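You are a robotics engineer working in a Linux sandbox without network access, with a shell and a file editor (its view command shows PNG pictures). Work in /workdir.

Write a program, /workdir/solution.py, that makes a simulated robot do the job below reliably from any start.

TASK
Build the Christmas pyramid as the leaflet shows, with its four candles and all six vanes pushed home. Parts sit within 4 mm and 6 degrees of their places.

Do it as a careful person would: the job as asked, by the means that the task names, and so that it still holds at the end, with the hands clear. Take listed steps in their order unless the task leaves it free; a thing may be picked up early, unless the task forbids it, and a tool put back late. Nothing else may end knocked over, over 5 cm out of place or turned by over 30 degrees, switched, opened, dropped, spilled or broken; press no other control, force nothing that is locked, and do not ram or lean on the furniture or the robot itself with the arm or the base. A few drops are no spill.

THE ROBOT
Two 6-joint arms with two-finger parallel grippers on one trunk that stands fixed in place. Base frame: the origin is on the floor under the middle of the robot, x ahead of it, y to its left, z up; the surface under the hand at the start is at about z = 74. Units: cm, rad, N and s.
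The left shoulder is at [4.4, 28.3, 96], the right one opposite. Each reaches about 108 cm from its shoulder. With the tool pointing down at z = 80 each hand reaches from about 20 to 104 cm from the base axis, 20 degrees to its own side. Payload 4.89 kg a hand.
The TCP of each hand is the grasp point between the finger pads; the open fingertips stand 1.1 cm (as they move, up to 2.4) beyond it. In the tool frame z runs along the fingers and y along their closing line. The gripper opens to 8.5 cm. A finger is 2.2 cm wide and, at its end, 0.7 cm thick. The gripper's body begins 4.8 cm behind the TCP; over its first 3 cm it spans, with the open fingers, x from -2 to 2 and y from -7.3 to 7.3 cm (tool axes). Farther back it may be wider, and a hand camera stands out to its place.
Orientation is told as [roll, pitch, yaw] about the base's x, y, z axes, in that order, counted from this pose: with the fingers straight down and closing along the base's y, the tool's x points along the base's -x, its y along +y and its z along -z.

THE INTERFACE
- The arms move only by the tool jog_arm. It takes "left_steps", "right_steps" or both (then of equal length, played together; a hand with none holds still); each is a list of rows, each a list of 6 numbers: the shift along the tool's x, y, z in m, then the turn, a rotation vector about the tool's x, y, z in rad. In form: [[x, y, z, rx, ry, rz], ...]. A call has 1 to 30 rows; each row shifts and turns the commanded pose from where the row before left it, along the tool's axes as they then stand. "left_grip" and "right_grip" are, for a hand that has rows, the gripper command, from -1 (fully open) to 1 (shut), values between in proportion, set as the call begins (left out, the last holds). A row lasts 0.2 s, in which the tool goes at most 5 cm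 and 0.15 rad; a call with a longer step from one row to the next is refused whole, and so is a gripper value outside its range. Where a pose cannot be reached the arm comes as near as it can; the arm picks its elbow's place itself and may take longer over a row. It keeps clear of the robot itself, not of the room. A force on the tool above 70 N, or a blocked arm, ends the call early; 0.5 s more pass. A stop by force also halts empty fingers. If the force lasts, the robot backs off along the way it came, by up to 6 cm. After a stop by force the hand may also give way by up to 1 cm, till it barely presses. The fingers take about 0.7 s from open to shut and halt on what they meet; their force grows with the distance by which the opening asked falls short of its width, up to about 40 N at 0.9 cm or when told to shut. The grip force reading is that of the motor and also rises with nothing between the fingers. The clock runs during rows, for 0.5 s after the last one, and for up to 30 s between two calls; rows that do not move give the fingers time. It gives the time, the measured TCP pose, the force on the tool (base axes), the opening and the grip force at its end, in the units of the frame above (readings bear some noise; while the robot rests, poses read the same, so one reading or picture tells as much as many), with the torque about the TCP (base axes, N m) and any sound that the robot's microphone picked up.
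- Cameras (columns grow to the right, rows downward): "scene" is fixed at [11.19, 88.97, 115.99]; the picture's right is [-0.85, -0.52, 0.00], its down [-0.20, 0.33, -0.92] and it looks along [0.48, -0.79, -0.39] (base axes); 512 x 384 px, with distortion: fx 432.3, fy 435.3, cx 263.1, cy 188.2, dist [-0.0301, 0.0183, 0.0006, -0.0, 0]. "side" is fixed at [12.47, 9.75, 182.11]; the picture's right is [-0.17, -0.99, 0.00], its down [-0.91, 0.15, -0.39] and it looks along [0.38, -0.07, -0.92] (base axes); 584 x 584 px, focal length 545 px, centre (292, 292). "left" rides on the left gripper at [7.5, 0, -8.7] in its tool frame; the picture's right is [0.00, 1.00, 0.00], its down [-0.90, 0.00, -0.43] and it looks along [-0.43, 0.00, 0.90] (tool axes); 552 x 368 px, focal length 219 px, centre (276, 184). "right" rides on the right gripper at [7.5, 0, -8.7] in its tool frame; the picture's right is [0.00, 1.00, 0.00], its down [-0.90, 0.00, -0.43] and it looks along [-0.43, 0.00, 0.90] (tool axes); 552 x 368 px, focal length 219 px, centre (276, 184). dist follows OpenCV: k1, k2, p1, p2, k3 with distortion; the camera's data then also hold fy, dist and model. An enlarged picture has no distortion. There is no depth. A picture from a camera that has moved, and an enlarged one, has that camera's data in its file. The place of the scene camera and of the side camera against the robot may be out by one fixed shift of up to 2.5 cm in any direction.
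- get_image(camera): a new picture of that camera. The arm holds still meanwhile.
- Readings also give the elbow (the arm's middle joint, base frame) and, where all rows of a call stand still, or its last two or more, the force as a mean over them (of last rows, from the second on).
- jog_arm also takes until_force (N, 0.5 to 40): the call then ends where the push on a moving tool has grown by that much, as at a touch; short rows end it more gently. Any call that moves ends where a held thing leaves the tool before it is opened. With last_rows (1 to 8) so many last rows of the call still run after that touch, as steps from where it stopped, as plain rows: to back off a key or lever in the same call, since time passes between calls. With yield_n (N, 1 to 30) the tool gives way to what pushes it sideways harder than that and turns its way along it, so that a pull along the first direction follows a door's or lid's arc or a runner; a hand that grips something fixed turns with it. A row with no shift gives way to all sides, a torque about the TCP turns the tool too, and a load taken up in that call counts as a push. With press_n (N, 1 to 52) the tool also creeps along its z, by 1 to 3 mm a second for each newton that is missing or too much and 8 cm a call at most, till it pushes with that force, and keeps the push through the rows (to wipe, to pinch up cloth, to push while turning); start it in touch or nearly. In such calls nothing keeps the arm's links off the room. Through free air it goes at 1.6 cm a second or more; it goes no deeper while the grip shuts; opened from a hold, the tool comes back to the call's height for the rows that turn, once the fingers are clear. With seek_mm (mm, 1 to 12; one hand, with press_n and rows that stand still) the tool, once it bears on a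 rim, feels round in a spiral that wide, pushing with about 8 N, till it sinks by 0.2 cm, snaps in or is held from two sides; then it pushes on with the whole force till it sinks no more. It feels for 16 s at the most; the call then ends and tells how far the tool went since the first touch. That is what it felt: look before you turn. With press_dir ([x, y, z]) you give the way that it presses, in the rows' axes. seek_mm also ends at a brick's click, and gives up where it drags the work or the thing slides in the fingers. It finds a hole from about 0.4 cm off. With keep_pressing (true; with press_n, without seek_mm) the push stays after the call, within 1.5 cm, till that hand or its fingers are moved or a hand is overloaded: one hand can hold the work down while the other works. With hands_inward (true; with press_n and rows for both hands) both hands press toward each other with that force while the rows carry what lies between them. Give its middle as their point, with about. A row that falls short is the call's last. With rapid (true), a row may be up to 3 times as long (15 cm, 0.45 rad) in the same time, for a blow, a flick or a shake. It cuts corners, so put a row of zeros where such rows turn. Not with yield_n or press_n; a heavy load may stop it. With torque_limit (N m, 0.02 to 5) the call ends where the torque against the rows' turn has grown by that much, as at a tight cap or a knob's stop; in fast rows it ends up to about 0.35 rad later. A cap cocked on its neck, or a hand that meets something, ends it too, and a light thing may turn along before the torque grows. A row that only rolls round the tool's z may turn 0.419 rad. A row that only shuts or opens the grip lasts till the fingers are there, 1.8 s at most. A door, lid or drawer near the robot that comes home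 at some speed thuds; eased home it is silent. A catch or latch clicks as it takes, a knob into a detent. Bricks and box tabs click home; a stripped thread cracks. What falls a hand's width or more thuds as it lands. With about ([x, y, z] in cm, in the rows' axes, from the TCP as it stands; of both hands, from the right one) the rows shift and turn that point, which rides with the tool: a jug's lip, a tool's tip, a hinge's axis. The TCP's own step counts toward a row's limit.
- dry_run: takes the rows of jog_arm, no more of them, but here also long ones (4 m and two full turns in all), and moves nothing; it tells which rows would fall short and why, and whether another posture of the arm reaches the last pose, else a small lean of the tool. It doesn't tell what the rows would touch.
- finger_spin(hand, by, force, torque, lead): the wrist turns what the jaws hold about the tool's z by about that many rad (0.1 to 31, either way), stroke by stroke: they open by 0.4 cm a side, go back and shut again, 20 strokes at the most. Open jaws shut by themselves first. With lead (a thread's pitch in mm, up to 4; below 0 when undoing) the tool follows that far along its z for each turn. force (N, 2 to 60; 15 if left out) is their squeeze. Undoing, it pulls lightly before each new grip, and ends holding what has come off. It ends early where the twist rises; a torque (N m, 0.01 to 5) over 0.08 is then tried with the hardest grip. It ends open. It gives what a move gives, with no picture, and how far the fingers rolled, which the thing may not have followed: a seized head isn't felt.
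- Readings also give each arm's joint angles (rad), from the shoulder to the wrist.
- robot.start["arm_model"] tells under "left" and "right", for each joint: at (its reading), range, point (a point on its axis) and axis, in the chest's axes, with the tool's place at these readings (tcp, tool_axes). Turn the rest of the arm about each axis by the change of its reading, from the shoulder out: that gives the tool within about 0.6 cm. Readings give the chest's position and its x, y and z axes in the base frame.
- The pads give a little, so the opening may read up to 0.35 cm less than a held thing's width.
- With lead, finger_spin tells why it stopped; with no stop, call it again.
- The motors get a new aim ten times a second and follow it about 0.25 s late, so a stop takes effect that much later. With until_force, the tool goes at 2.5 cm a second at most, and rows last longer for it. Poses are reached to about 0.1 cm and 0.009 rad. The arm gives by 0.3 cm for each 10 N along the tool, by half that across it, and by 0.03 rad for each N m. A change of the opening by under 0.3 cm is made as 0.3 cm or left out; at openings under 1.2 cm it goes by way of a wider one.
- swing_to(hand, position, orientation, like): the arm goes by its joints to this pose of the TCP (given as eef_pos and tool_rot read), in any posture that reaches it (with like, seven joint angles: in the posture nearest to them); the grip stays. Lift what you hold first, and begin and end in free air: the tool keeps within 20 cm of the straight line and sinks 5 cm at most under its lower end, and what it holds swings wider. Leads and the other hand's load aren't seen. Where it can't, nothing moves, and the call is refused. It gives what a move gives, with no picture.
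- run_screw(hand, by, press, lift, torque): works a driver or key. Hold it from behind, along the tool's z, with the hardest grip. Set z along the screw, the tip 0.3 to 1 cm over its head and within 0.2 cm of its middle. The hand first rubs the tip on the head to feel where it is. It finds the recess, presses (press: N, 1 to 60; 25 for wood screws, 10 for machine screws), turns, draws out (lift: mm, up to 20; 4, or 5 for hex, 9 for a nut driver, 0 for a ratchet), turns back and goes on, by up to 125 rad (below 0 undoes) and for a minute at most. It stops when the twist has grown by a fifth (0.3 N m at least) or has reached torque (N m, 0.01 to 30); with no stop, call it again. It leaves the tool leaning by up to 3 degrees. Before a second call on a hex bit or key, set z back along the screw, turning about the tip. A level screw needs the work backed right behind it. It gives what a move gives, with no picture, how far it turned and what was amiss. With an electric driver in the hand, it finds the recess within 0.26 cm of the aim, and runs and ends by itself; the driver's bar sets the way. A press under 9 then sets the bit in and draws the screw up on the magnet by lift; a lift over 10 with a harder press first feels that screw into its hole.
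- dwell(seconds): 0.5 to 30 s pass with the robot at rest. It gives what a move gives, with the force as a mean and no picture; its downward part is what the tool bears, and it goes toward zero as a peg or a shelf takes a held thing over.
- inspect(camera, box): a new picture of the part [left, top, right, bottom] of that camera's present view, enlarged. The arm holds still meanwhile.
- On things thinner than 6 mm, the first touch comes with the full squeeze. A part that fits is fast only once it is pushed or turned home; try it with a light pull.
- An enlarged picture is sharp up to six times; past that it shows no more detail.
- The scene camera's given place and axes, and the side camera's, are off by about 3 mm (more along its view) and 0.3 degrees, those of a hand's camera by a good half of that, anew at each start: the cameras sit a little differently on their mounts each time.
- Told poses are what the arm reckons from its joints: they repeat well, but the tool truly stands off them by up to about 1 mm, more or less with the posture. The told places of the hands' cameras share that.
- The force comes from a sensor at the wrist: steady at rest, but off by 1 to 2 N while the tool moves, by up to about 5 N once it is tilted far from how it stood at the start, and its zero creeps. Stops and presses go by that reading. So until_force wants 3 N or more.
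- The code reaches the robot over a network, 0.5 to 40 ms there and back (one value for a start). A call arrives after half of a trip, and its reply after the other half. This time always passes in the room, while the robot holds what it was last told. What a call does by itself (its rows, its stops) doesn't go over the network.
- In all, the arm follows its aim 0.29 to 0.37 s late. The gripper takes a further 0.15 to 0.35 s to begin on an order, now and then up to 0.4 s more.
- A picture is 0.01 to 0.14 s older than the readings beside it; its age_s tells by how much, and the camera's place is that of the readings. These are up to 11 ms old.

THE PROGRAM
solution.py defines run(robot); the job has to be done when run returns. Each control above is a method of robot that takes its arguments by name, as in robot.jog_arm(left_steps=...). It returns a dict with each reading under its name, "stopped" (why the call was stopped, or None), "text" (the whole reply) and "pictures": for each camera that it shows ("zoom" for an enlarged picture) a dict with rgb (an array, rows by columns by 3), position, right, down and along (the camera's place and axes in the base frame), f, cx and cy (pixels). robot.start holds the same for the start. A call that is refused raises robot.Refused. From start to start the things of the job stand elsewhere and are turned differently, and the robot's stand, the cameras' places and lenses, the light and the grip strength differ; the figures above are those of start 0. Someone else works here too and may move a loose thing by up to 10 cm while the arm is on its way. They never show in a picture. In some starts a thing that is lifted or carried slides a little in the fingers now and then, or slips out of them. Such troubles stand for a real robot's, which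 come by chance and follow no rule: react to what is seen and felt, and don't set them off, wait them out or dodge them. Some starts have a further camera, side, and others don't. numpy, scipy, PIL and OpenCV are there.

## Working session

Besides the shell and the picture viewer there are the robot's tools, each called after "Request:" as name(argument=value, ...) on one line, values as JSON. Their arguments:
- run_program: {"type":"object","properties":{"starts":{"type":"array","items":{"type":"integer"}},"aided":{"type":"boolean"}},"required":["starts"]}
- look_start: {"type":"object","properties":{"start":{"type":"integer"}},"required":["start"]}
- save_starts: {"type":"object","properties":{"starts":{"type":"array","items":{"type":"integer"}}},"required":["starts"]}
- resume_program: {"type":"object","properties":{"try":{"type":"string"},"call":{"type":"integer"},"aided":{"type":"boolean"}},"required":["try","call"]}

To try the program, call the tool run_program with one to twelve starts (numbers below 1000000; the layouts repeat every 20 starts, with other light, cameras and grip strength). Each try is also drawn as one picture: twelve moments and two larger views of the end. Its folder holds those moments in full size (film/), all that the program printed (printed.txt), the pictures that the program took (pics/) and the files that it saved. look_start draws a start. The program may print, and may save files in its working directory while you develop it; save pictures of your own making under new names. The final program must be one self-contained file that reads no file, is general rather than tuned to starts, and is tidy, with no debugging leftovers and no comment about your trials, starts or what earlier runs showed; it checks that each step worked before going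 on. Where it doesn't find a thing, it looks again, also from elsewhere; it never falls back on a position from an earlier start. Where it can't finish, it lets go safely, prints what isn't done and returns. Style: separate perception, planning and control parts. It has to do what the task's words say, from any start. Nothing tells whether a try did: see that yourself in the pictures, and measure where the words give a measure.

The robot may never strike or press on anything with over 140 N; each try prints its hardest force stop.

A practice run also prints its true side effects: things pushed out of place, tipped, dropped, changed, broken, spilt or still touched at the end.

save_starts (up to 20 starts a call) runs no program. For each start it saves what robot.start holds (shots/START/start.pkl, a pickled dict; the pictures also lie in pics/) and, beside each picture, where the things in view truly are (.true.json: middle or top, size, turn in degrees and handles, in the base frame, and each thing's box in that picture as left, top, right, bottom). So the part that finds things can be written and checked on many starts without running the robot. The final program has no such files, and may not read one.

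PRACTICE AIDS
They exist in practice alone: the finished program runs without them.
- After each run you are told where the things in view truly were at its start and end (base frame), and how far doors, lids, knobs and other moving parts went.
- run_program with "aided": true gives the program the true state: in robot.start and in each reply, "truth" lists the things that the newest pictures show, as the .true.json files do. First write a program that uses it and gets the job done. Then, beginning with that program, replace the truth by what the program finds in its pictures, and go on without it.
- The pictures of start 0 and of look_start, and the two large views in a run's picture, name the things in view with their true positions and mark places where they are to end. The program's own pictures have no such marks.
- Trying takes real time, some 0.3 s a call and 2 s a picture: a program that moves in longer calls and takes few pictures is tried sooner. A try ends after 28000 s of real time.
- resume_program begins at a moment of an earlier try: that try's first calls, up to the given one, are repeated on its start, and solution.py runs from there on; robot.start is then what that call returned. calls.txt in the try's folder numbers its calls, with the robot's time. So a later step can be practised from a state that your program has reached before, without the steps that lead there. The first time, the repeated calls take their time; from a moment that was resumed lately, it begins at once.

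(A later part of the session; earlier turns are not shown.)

Request:
run_program(starts=[0])

```text
start 0: the program crashed; ended at 80 s after 50 calls; force stops 0; side effects: py pillar0 is still touched; picture: runs/011_start0/film.png
truly, at the start (base frame, cm): pyramid base middle [47.8, -2.6, 75.7], turned -86.0 degrees; pyramid turntable middle [66.8, 38.4, 82.2], turned 115.0 degrees; turned pillar middle [60.8, 22.9, 81.3], turned -179.0 degrees; turned pillar middle [61.0, 16.4, 81.3], turned -179.0 degrees; thin candle middle [47.5, 34.6, 78.3], turned -179.0 degrees; thin candle middle [47.7, 28.4, 78.3], turned -179.0 degrees; thin candle middle [47.8, 22.2, 78.3], turned -179.0 degrees; thin candle middle [48.0, 16.0, 78.3], turned -179.0 degrees; cross beam middle [43.1, 47.1, 74.6], turned 3.0 degrees; rotor hub middle [37.4, -30.7, 77.5], turned 148.0 degrees; rotor vane middle [44.9, -26.4, 78.0], turned 104.0 degrees; rotor vane middle [51.9, -24.6, 78.0], turned 104.0 degrees; rotor vane middle [58.9, -22.9, 78.0], turned 104.0 degrees; rotor vane middle [47.8, -38.0, 78.0], turned -76.0 degrees; rotor vane middle [54.8, -36.3, 78.0], turned -76.0 degrees; rotor vane middle [61.8, -34.6, 78.0], turned -76.0 degrees
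truly, at the end (base frame, cm): pyramid base middle [47.8, -2.6, 75.7], turned -86.0 degrees; pyramid turntable middle [47.8, -2.6, 84.2], turned 71.0 degrees; turned pillar middle [48.4, -10.7, 87.9], turned -72.0 degrees; turned pillar middle [61.0, 16.4, 81.3], turned -179.0 degrees; thin candle middle [47.5, 34.6, 78.3], turned -179.0 degrees; thin candle middle [47.7, 28.4, 78.3], turned -179.0 degrees; thin candle middle [47.8, 22.2, 78.3], turned -179.0 degrees; thin candle middle [48.0, 16.0, 78.3], turned -179.0 degrees; cross beam middle [43.1, 47.1, 74.6], turned 3.0 degrees; rotor hub middle [37.4, -30.7, 77.5], turned 148.0 degrees; rotor vane middle [44.9, -26.4, 78.0], turned 104.0 degrees; rotor vane middle [51.9, -24.6, 78.0], turned 104.0 degrees; rotor vane middle [58.9, -22.9, 78.0], turned 104.0 degrees; rotor vane middle [47.8, -38.0, 78.0], turned -76.0 degrees; rotor vane middle [54.8, -36.3, 78.0], turned -76.0 degrees; rotor vane middle [61.8, -34.6, 78.0], turned -76.0 degrees
] beam [42.948 47.039 74.766] [0.7 0.4 3. ]
[20 10s 29r] candle [47.336 34.526 74.418] [-0.1  0.7 -0.5]
[20 10s 29r] candle [47.446 28.288 74.754] [-0.9  1.2  2.2]
[20 10s 29r] candle [47.747 16.008 74.573] [-0.2  1.1  2.4]
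[20 10s 29r] candle [47.498 22.149 74.575] [-0.6  1.9 -2.5]
[20 10s 29r] pillar [60.887 16.462 74.425] [ 0.1 -0.1 -0.8]
[20 10s 29r] pillar [60.628 22.912 74.447] [-0.   0.2  1.8]
[20 10s 29r] hub [ 37.21  -30.719  74.793] [ 1.2 -1.  10. ]
[20 10s 29r] checkpoint stock
[20 10s 29r] pick turntable left [63.733 38.296 74.302] [  -0.7  -20.3 -176.3] grasp [ 0.   0.  15.2] [180.   0. 180.]
[22 29s 40r] refine 0.87 [ 0.104  0.046 -0.058] [ 0. -0. -0.]
[26 36s 45r] picked 0.6 [ 0.5  0.1 -0.3]
[30 48s 58r] sight inhand [ 0.146  0.031 -0.109] [ 0.2 -0.5 -0. ] slacks [array([ 0.048, -0.145,  0.029,  0.001, -0.   , -0.001])] sup [np.float64(0.8), np.float64(0.91), np.float64(0.85), np.float64(0.77)]
[31 50s 59r] residual [0.02  0.013 0.091] [ 0.  -0.   0.1]
[39 56s 65r] probe 0.17:0.2/0.4 0.39:0.5/0.7 0.64:-0.1/0.4 0.98:0.0/0.6 1.20:0.2/0.7 1.44:0.5/0.6 1.57:2.7/0.9 1.57:10.0/0.8
[39 56s 65r] end [ 0.004  0.042 -0.011] [  -0.    -0.  -135.2]
[40 57s 66r] relaxed [ 0.013  0.039 -0.011] [  -0.    -0.2 -135.1] [ 0.3 -0.3  0.6]
[42 60s 68r] checkpoint tt
[42 60s 68r] pick pillar left [60.628 22.912 74.447] [-0.   0.2  1.8] grasp [0.  0.  9.2] [180.   0. 180.]
[44 64s 71r] refine 0.88 [-0.001  0.145  0.195] [ 0.1 -0.1 -0.1]
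[48 71s 77r] picked 2.08 [-0.4  0.1 -0.2]
Traceback (most recent call last):
  File "solution.py", line 1546, in run
    hand, p, goal = put(b, PILLAR, seat, ((0, 0), 3), 1.8, lambda p: np.vstack([carry(seat.pose, 1.5 * circle(8) + 1.9 * Z), carry(p.pose, 1.1 * circle(6) + .3 * Z), carry(p.pose, 1.1 * circle(3) + 3.5 * Z)]), [base], bs)
                    ~~~^^^^^^^^^^^^^^^^^^^^^^^^^^^^^^^^^^^^^^^^^^^^^^^^^^^^^^^^^^^^^^^^^^^^^^^^^^^^^^^^^^^^^^^^^^^^^^^^^^^^^^^^^^^^^^^^^^^^^^^^^^^^^^^^^^^^^^^^^^^^^^^^^^^^^^^^^^^^^^^^^^^^^^^^^^^^^^^^^^^^^^^^^^^^^^^^^^^^^^
  File "solution.py", line 1519, in put
    b.travel(hand, T)
    ~~~~~~~~^^^^^^^^^
  File "solution.py", line 1272, in travel
    raise Trouble(f"the {hand.side} hand was held up on its way ({stopped})")
<run_path>.Trouble: the left hand was held up on its way (None)
```

```bash
cd /workdir; ls; wc -l src/*.py dev/*.py; cat build.sh mk.sh
```

```text
build.sh
dev
mk.sh
pics
runs
shots
solution.py
src
start0
tmp
   113 src/a_geom.py
   143 src/b_shape.py
   223 src/c_parts.py
   205 src/d_fit.py
   214 src/e_find.py
   278 src/f_plan.py
   117 src/g_control.py
   137 src/h_job.py
    11 dev/chk.py
    37 dev/colours.py
    51 dev/e1.py
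    38 dev/e2.py
    30 dev/ex1.py
    27 dev/ex2.py
    41 dev/ex3.py
    28 dev/ex4.py
    25 dev/ex5.py
    57 dev/exlib.py
    62 dev/m_all.py
    40 dev/m_all2.py
    17 dev/m_base.py
    42 dev/m_parts.py
     8 dev/m_r.py
    25 dev/m_r2.py
    13 dev/mont.py
   145 dev/shapefit.py
    32 dev/t.py
    16 dev/t_search.py
    12 dev/t_stock.py
    72 dev/tail.py
  2259 total
#!/bin/bash
cd /workdir; cat src/[a-z]_*.py > ${1:-solution.py}
#!/bin/bash
cd /workdir; cat src/[a-z]_*.py dev/tail.py dev/$1.py > solution.py; python -c "import ast;ast.parse(open('solution.py').read())"
```

```bash
cd /workdir; cat src/a_geom.py src/b_shape.py src/c_parts.py
```

```text
"""Builds the Christmas pyramid with two arms, in the order of its leaflet.

The file has five parts: geometry, solid models, perception, planning and control.
Lengths are in cm, angles in rad and forces in N; poses are 4 x 4 matrices.
"""
import functools
import itertools

import cv2
import numpy as np
from scipy.spatial import ConvexHull, cKDTree
from scipy.spatial.transform import Rotation

# ======================================================================================
# Geometry
# ======================================================================================

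X, Y, Z = np.eye(3)
deg = np.radians


def unit(v):
    v = np.asarray(v, float)
    return v / np.maximum(np.linalg.norm(v, axis=-1, keepdims=True), 1e-12)


def turn(vector):
    """The rotation matrix of a rotation vector."""
    return cv2.Rodrigues(np.asarray(vector, float))[0]


def turn_vector(R):
    return Rotation.from_matrix(R).as_rotvec()


def pose(place=(0, 0, 0), R=None):
    T = np.eye(4)
    T[:3, 3] = place
    if R is not None:
        T[:3, :3] = R
    return T


def spin(axis, angle):
    return pose(R=turn(np.asarray(axis, float) * angle))


def inverse(T):
    return pose(-T[:3, :3].T @ T[:3, 3], T[:3, :3].T)


def carry(T, points):
    """Points given in the frame T, in the frame that T is given in."""
    return np.asarray(points, float) @ T[:3, :3].T + T[:3, 3]


def shifted(T, offset):
    """The pose moved by an offset along the outer frame's axes."""
    return pose(offset) @ T


def heading(v):
    return np.arctan2(v[1], v[0])


def level(angle):
    return np.array([np.cos(angle), np.sin(angle), 0.0])


def circle(count):
    """That many level directions, evenly spaced."""
    angles = np.arange(count) * 2 * np.pi / count
    return np.column_stack([np.cos(angles), np.sin(angles), np.zeros(count)])


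def thinned(points, spacing):
    """Indices that keep one point in each cell of a grid."""
    return np.unique(np.round(points / spacing), axis=0, return_index=True)[1]


def wrap(angle, period=2 * np.pi):
    return (angle + period / 2) % period - period / 2


def angle_between(a, b):
    return np.arctan2(np.linalg.norm(np.cross(a, b)), np.dot(a, b))


def shortest_turn(a, b):
    """The smallest rotation that takes direction a to direction b."""
    axis = np.cross(unit(a), unit(b))
    if np.linalg.norm(axis) < 1e-9:
        axis = np.cross(a, X if abs(unit(a)[0]) < 0.9 else Y)
    return turn(unit(axis) * angle_between(a, b))


def frame_from(place, z, y):
    """A pose with that z axis and its y axis as near to y as can be."""
    z = unit(z)
    x = unit(np.cross(y, z))
    return pose(place, np.column_stack([x, np.cross(z, x), z]))


def apart(A, B):
    """Distance and angle between two poses."""
    return (np.linalg.norm(A[:3, 3] - B[:3, 3]),
            np.linalg.norm(turn_vector(A[:3, :3].T @ B[:3, :3])))


def between(A, B, share):
    """The pose that share of the straight way from A to B."""
    way = turn_vector(A[:3, :3].T @ B[:3, :3])
    return pose(A[:3, 3] + share * (B[:3, 3] - A[:3, 3]), A[:3, :3] @ turn(share * way))


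# ======================================================================================
# Solid models
# ======================================================================================

SKIN = 0.012  # solids are this much smaller than their edges, so as not to hide them


class Shape:
    """Cones about upright axes and convex hulls, with the edges and colours that they show."""

    def __init__(self, grain=0.5):
        self.grain = grain              # spacing of the surface points
        self.cones = np.zeros((0, 6))   # x, y, z0, z1, r0, r1
        self.hulls = []                 # rows of outward plane equations
        self.rims = []                  # x, y, z, r, normals (r, z) of the two faces that meet
        self.lines = []                 # both ends, normals of the two faces that meet
        self.points = np.zeros((0, 3))  # spread over the surface
        self.normals = np.zeros((0, 3))
        self.paints = np.zeros(0, int)

    def _cover(self, paint, points, normals):
        self.points = np.vstack([self.points, points])
        self.normals = np.vstack([self.normals, np.broadcast_to(normals, np.shape(points))])
        self.paints = np.append(self.paints, np.full(len(points), paint))

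    def _steps(self, length):
        return int(np.ceil(length / self.grain))

    def turned(self, paint, profile, at=(0, 0), solid=True):
        """Adds a solid of revolution; the profile lists (radius, z) upward.

        One that is not solid only takes up room: it shows no edges and hides nothing.
        """
        ring = np.array([(0, profile[0][1]), *profile, (0, profile[-1][1])], float)
        steps = np.diff(ring, axis=0)
        normals = unit(np.column_stack([steps[:, 1], -steps[:, 0]]))
        for start, step, (nr, nz) in zip(ring, steps, normals):
            for share in np.linspace(0, 1, self._steps(np.linalg.norm(step)), endpoint=False):
                r, z = start + share * step
                out = circle(max(1, self._steps(2 * np.pi * r)))
                self._cover(paint, (*at, z) + r * out, nr * out + nz * Z)
        if not solid:
            return self
        for (r0, z0), (r1, z1) in zip(profile, profile[1:]):
            if z1 > z0:
                self.cones = np.vstack([self.cones, [*at, z0, z1, r0, r1]])
        for (r, z), below, above in zip(profile, normals, normals[1:]):
            if r > 0.02:
                self.rims.append((*at, z, r, *below, *above))
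        return self

    def bore(self, radius, z, at=(0, 0), facing=1):
        """Adds the rim of a hole in a level face."""
        self.rims.append((*at, z, radius, 0, facing, -1, 0))
        return self

    def hull(self, paint, vertices):
        vertices = np.asarray(vertices, float)
        mesh = ConvexHull(vertices)
        self.hulls.append(np.unique(np.round(mesh.equations, 6), axis=0))
        for face, (corners, neighbours) in enumerate(zip(mesh.simplices, mesh.neighbors)):
            one, triangle = mesh.equations[face, :3], vertices[corners]
            count = self._steps(np.linalg.norm(triangle - np.roll(triangle, 1, axis=0), axis=1).max())
            i, j = np.triu_indices(count + 1)
            points = np.column_stack([i, j - i, count - j]) @ triangle / count
            self._cover(paint, points[thinned(points, self.grain)], one)
            for k, other in enumerate(neighbours):
                two = mesh.equations[other, :3]
                if other > face and one @ two < 0.9999:
                    self.lines.append((*vertices[np.delete(corners, k)], one, two))
        return self

    def box(self, paint, x, y, z):
        return self.hull(paint, list(itertools.product(x, y, z)))

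    def opening(self, corners, normal):
        """Adds the outline of a hole in a face."""
        for a, b in zip(corners, np.roll(corners, -1, axis=0)):
            self.lines.append((a, b, unit(normal), unit(np.mean(corners, axis=0) - (a + b) / 2)))
        return self

    def contour(self, eye, step):
        """Points and directions of the edges as seen from eye, and which of them bound the shape."""
        points, tangents, outer = [], [], []

        def segment(a, b, is_outer):
            count = max(1, int(round(np.linalg.norm(b - a) / step)))
            points.append(a + np.outer((np.arange(count) + 0.5) / count, b - a))
            tangents.append(np.tile(unit(b - a), (count, 1)))
            outer.append(np.full(count, is_outer))

        for x, y, z0, z1, r0, r1 in self.cones:
            aside = eye[:2] - (x, y)
            cosine = (r0 + (r1 - r0) * (eye[2] - z0) / (z1 - z0)) / max(np.hypot(*aside), 1e-6)
            if abs(cosine) < 1:
                for sign in (-1, 1):
                    out = level(heading(aside) + sign * np.arccos(cosine))
                    segment((x, y, z0) + r0 * out, (x, y, z1) + r1 * out, True)
        for x, y, z, r, ar, az, br, bz in self.rims:
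            out = circle(max(10, int(2 * np.pi * r / step)))
            ring = (x, y, z) + r * out
            radial, rise = np.sum((eye - ring) * out, axis=1), eye[2] - z
            first, second = ar * radial + az * rise > 0, br * radial + bz * rise > 0
            keep = (first != second) | (first & second & (ar * br + az * bz < 0.6))
            points.append(ring[keep])
            tangents.append(out[keep][:, [1, 0, 2]] * (-1, 1, 0))
            outer.append((first != second)[keep])
        for a, b, one, two in self.lines:
            first, second = (eye - a) @ one > 0, (eye - a) @ two > 0
            if first != second or (first and one @ two < 0.6):
                segment(a, b, first != second)
        return np.vstack(points), np.vstack(tangents), np.concatenate(outer)

    def hides(self, eye, points):
        """Which points lie in or behind the shape, as seen from eye."""
        rays = points - eye
        hidden = np.zeros(len(points), bool)
        if len(self.cones):
            x, y, z0, z1, r0, r1 = self.cones.T
            dx, dy = rays[:, :1], rays[:, 1:2]
            dz = np.where(np.abs(rays[:, 2:]) < 1e-9, 1e-9, rays[:, 2:])
            low, high = (z0 + SKIN - eye[2]) / dz, (z1 - SKIN - eye[2]) / dz
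            enter, leave = np.maximum(np.minimum(low, high), 0), np.minimum(np.maximum(low, high), 1)
            slope = (r1 - r0) / (z1 - z0)
            ex, ey, er = eye[0] - x, eye[1] - y, r0 + slope * (eye[2] - z0) - SKIN * np.hypot(1, slope)
            a = dx ** 2 + dy ** 2 - (slope * dz) ** 2
            b = ex * dx + ey * dy - er * slope * dz
            c = ex ** 2 + ey ** 2 - er ** 2
            nearest = np.clip(-b / np.where(np.abs(a) < 1e-9, 1e-9, a), enter, leave)
            inside = np.min([(a * t + 2 * b) * t + c for t in (enter, leave, nearest)], axis=0) < 0
            hidden |= np.any(inside & (enter < leave), axis=1)
        for planes in self.hulls:
            height = planes[:, :3] @ eye + planes[:, 3] + SKIN
            if height.max() < 0:    # the housing of the camera itself
                continue
            rate = rays @ planes[:, :3].T
            t = -height / np.where(np.abs(rate) < 1e-9, 1e-9, rate)
            enter = np.max(np.where(rate < -1e-9, t, 0), axis=1)
            leave = np.min(np.where(rate >= -1e-9, t, 1), axis=1)
            hidden |= np.maximum(enter, 0) < np.minimum(leave, 1)
        return hidden


TABLE, RACK, PLATE, DARK, PALE, RED, WHITE, GREEN, BRASS, BLACK, PAPER = range(11)   # paints
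TABLE_TOP = 74.0

PLATE_TOP = 1.9
BEARING_TOP = 3.2
SOCKETS = [(-7.5, 0.0), (7.5, 0.0)]
SOCKET_TOP = 3.38
CUPS = [(x, y) for x in (-6.0, 6.0) for y in (-6.8, 6.8)]
CUP_TOP = 3.18
LOWER_PEG = 1.8
PILLAR_SHOULDER = 11.71
PILLAR_TOP = 13.5
DISC_UNDERSIDE = 1.38
SHAFT_TOP = 16.7
BEAM_THICKNESS = 1.2
TANG = 2.0
VANE_TIP = 9.4
VANE_RISE = deg(18)
VANE_PITCH = deg(27.7)
SLOT_MOUTH = np.array([3.0, 0.0, 2.44])


class Kind:
    """A sort of thing: its shape, its symmetry and the ways in which it can lie."""

    def __init__(self, name, shape, rests, twins=None, flat=False):
        self.name, self.shape = name, shape
        self.rests = [unit(up) for up in rests]   # directions in the part that may point up
        self.flat = flat                          # it only ever stands on the table itself
        self.floors = [0] if flat else [0, 0.7, 1.9]
        self.round = twins is None                # any turn about its z axis leaves it alike
        self.twins = twins or [np.eye(4)]         # else, the moves that do
        self.middle = (shape.points.min(axis=0) + shape.points.max(axis=0)) / 2
        self.radius = np.linalg.norm(shape.points - self.middle, axis=1).max()


def turns(axis, count):
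    return [spin(axis, 2 * np.pi * k / count) for k in range(count)]


def leaning(*degrees):
    return [turn(Y * deg(angle))[:, 2] for angle in degrees]


def base_kind():
    shape = Shape(0.7).turned(PLATE, [(11.6, 0), (11.6, 1.2), (11.2, PLATE_TOP)])
    shape.turned(BRASS, [(1.2, PLATE_TOP), (1.2, BEARING_TOP)]).bore(0.4, BEARING_TOP)
    for at in SOCKETS:
        shape.turned(PALE, [(1.5, PLATE_TOP), (1.5, SOCKET_TOP)], at).bore(0.7, SOCKET_TOP, at)
    for at in CUPS:
        shape.turned(BRASS, [(1.88, PLATE_TOP), (1.88, 2.0), (1.16, 2.0), (1.16, CUP_TOP)], at)
        shape.bore(0.715, CUP_TOP, at)
    return Kind("base", shape, [Z], turns(Z, 2), flat=True)


def turntable_kind():
    shape = Shape().turned(BRASS, [(0.2, 0), (0.3, 0.1), (0.3, DISC_UNDERSIDE)])
    shape.turned(WHITE, [(5.0, DISC_UNDERSIDE), (5.0, 2.03), (4.88, 2.15)])
    shape.turned(GREEN, [(4.6, 2.5), (4.3, 4.1), (3.4, 7.2), (2.2, 4.1)], solid=False)
    shape.turned(DARK, [(0.78, 2.15), (0.78, 10.58)])
    shape.turned(BRASS, [(0.3, 10.58), (0.3, SHAFT_TOP - 0.12), (0.18, SHAFT_TOP)])
    return Kind("turntable", shape, leaning(0, 17, 108))


def pillar_kind():
    shape = Shape().turned(DARK, [
        (0.56, 0), (0.68, 0.12), (0.68, LOWER_PEG), (1.07, LOWER_PEG), (1.07, 2.54), (0.86, 2.94),
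        (1.03, 4.2), (1.03, 9.4), (0.84, 10.45), (1.07, 10.8), (1.07, PILLAR_SHOULDER),
        (0.487, PILLAR_SHOULDER), (0.487, 13.31), (0.3, PILLAR_TOP)])
    return Kind("pillar", shape, leaning(0, 90))


def candle_kind():
    shape = Shape().turned(RED, [(0.586, 0), (0.686, 0.1), (0.686, 6.59), (0.195, 7.4)])
    return Kind("candle", shape, leaning(0, 90))


def beam_kind():
    half = BEAM_THICKNESS / 2
    shape = Shape().box(PALE, (-9.5, 9.5), (-1.4, 1.4), (-half, half))
    for side in (-1, 1):
        shape.bore(0.35, side * half, facing=side)
        for at in SOCKETS:
            shape.bore(0.54, side * half, at, side)
    return Kind("beam", shape, [Z, Y], [a @ b for a in turns(Z, 2) for b in turns(X, 2)])


def hub_kind():
    shape = Shape().turned(DARK, [(1.1, 0), (1.1, 1.0), (3.456, 1.0), (2.755, 3.18)])
    shape.turned(BRASS, [(0.745, 3.18), (0.745, 5.1), (0.49, 5.37)])
    mouth = [(3.07, -0.47, 2.143), (3.07, 0.47, 2.143), (2.88, 0.47, 2.731), (2.88, -0.47, 2.731)]
    for twin in turns(Z, 6):
        shape.opening(carry(twin, mouth), carry(twin, (1, 0, 0.32)))
    return Kind("hub", shape, leaning(0, 23, 108, 136), turns(Z, 6))


def vane_kind():
    shape = Shape().box(PALE, (-TANG, 0), (-0.45, 0.45), (-0.27, 0.27))
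    shape.box(PALE, (0, 2.97), (-0.6, 0.6), (-0.56, 0.56))
    outline = [(2.7, 1.4), (8.4, 2.42), (8.9, 2.28), (9.25, 1.96), (VANE_TIP, 1.5)]
    blade = [(x, y, z) for x, half in outline for y in (-half, half) for z in (-0.115, 0.115)]
    shape.hull(PALE, carry(spin(X, VANE_PITCH), blade))
    return Kind("vane", shape, [turn(X * VANE_PITCH) @ (-0.1, 0, 1)], turns(X, 2))


def candle_rack_kind():
    shape = Shape(0.8).box(RACK, (-9.25, 9.25), (-12.5, 12.5), (0, 1.9))
    return Kind("candle rack", shape, [Z], turns(Z, 2), flat=True)


def vane_rack_kind():
    shape = Shape(0.7).box(RACK, (-18.4, 9.6), (-5.0, 5.0), (0, 0.8))
    section = [(0, 0.8), (2.63, 0.8), (2.63, 2.26), (2.14, 3.64), (0, 2.96)]
    for side in (-1, 1):
        shape.hull(RACK, [(x, side * y, z) for x in (-9, 9) for y, z in section])
    shape.turned(BRASS, [(0.25, 0.8), (0.25, 2.9)], (-14.4, 0))
    return Kind("vane rack", shape, [Z], [np.eye(4)], flat=True)


def leaflet_kind():
    board = [(x + thick, y, z) for x, z in ((0, 0), (14.7, 26.4)) for y in (-21.2, 21.2) for thick in (0, 0.3)]
    shape = Shape(1.2).hull(PAPER, board)
    return Kind("leaflet", shape, [Z], [np.eye(4)], flat=True)


BASE, TURNTABLE, PILLAR, CANDLE = base_kind(), turntable_kind(), pillar_kind(), candle_kind()
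BEAM, HUB, VANE = beam_kind(), hub_kind(), vane_kind()
CANDLE_RACK, VANE_RACK, LEAFLET = candle_rack_kind(), vane_rack_kind(), leaflet_kind()

RACKED = {  # for the parts that come in a rack: its kind, and their places in it, whichever way round it stands
    CANDLE: (CANDLE_RACK, [side @ pose((-6.8, y, 0.6)) for side in turns(Z, 2) for y in (-9.6, -3.4, 2.8, 9.0)]),
    PILLAR: (CANDLE_RACK, [side @ pose((6.3, y, 0.6)) for side in turns(Z, 2) for y in (-9.45, -3.0)]),
    VANE: (VANE_RACK, [side @ pose((x, 2.42, 2.87)) @ spin(Z, np.pi / 2) @ spin(Y, -deg(16.7))
                       for side in turns(Z, 2) for x in (-7.2, 0, 7.2)])}

OPEN = 8.5
FINGER_THICKNESS = 0.67


def fingertip(width):
    """How far the fingertips stand beyond the TCP at that opening."""
    return np.sqrt(5.7 ** 2 - (width / 2 - 0.62) ** 2) - 3.22


def gripper_boxes(width):
    """Low and high corners of the boxes that hold the hand's +y half, in the tool frame."""
    inner, tip = width / 2, fingertip(width)
    return np.array([
        [(-1.1, inner, tip - 3.74), (1.1, inner + FINGER_THICKNESS, tip)],
        [(-0.75, inner, -4.8), (0.75, inner + 1.4, tip - 0.7)],
        [(-1.4, inner, -4.8), (1.4, inner + 3.0, tip - 3.8)],
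        [(-2.0, inner, -4.8), (2.0, inner + 4.3, tip - 5.6)],
        [(-2.0, -7.0, -7.8), (2.0, 7.0, -4.8)],
        [(-4.3, -6.5, -11.0), (4.3, 6.5, -7.8)],
        [(-4.3, -4.3, -20.0), (4.3, 4.3, -11.0)],
        [(4.3, -2.2, -12.5), (9.3, 2.2, -7.3)]])


@functools.lru_cache(maxsize=None)
def gripper_kind(width):
    """The hand at that opening."""
    shape = Shape(1.0)
    for low, high in gripper_boxes(width):
        for side in (1, -1) if low[1] >= 0 else (1,):
            shape.box(BLACK, (low[0], high[0]), (side * low[1], side * high[1]), (low[2], high[2]))
    return Kind("hand", shape, [], [np.eye(4)])


def pads_kind(width):
    """The finger pads alone, with their rounded tips."""
    shape = Shape(1.0)
    outline = [(1.1, 3.74), (1.1, 0.42), (1.04, 0.21), (0.89, 0.06), (0.68, 0)]
    for side in (1, -1):
        shape.hull(BLACK, [(sign * x, side * (width / 2 + y), fingertip(width) - back)
                           for x, back in outline for sign in (1, -1) for y in (0, FINGER_THICKNESS)])
    return Kind("pads", shape, [], [np.eye(4)])


class Link:
    """A frame that hangs on another one, or else on the room."""

    def __init__(self, offset, parent=None):
        self.offset, self.parent = offset, parent

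    @property
    def pose(self):
        return self.offset if self.parent is None else self.parent.pose @ self.offset

    def place(self, T):
        self.offset = T if self.parent is None else inverse(self.parent.pose) @ T

    def hang_on(self, parent):
        T, self.parent = self.pose, parent
        self.place(T)

    def chain(self):
        return [self] + (self.parent.chain() if self.parent else [])


class Thing(Link):
    def __init__(self, kind, offset, parent=None):
        super().__init__(offset, parent)
        self.kind = kind

    @property
    def middle(self):
        return carry(self.pose, self.kind.middle)

    @property
    def points(self):
        return carry(self.pose, self.kind.shape.points)

    def hides(self, eye, points):
        """Which points lie in or behind the thing, as seen from eye."""
        back = inverse(self.pose)
        eye, points = carry(back, eye), carry(back, points)
        aside = np.cross(unit(points - eye), self.kind.middle - eye)
        hidden = np.sum(aside ** 2, axis=1) < self.kind.radius ** 2
        if hidden.any():
            hidden[hidden] = self.kind.shape.hides(eye, points[hidden])
        return hidden
```

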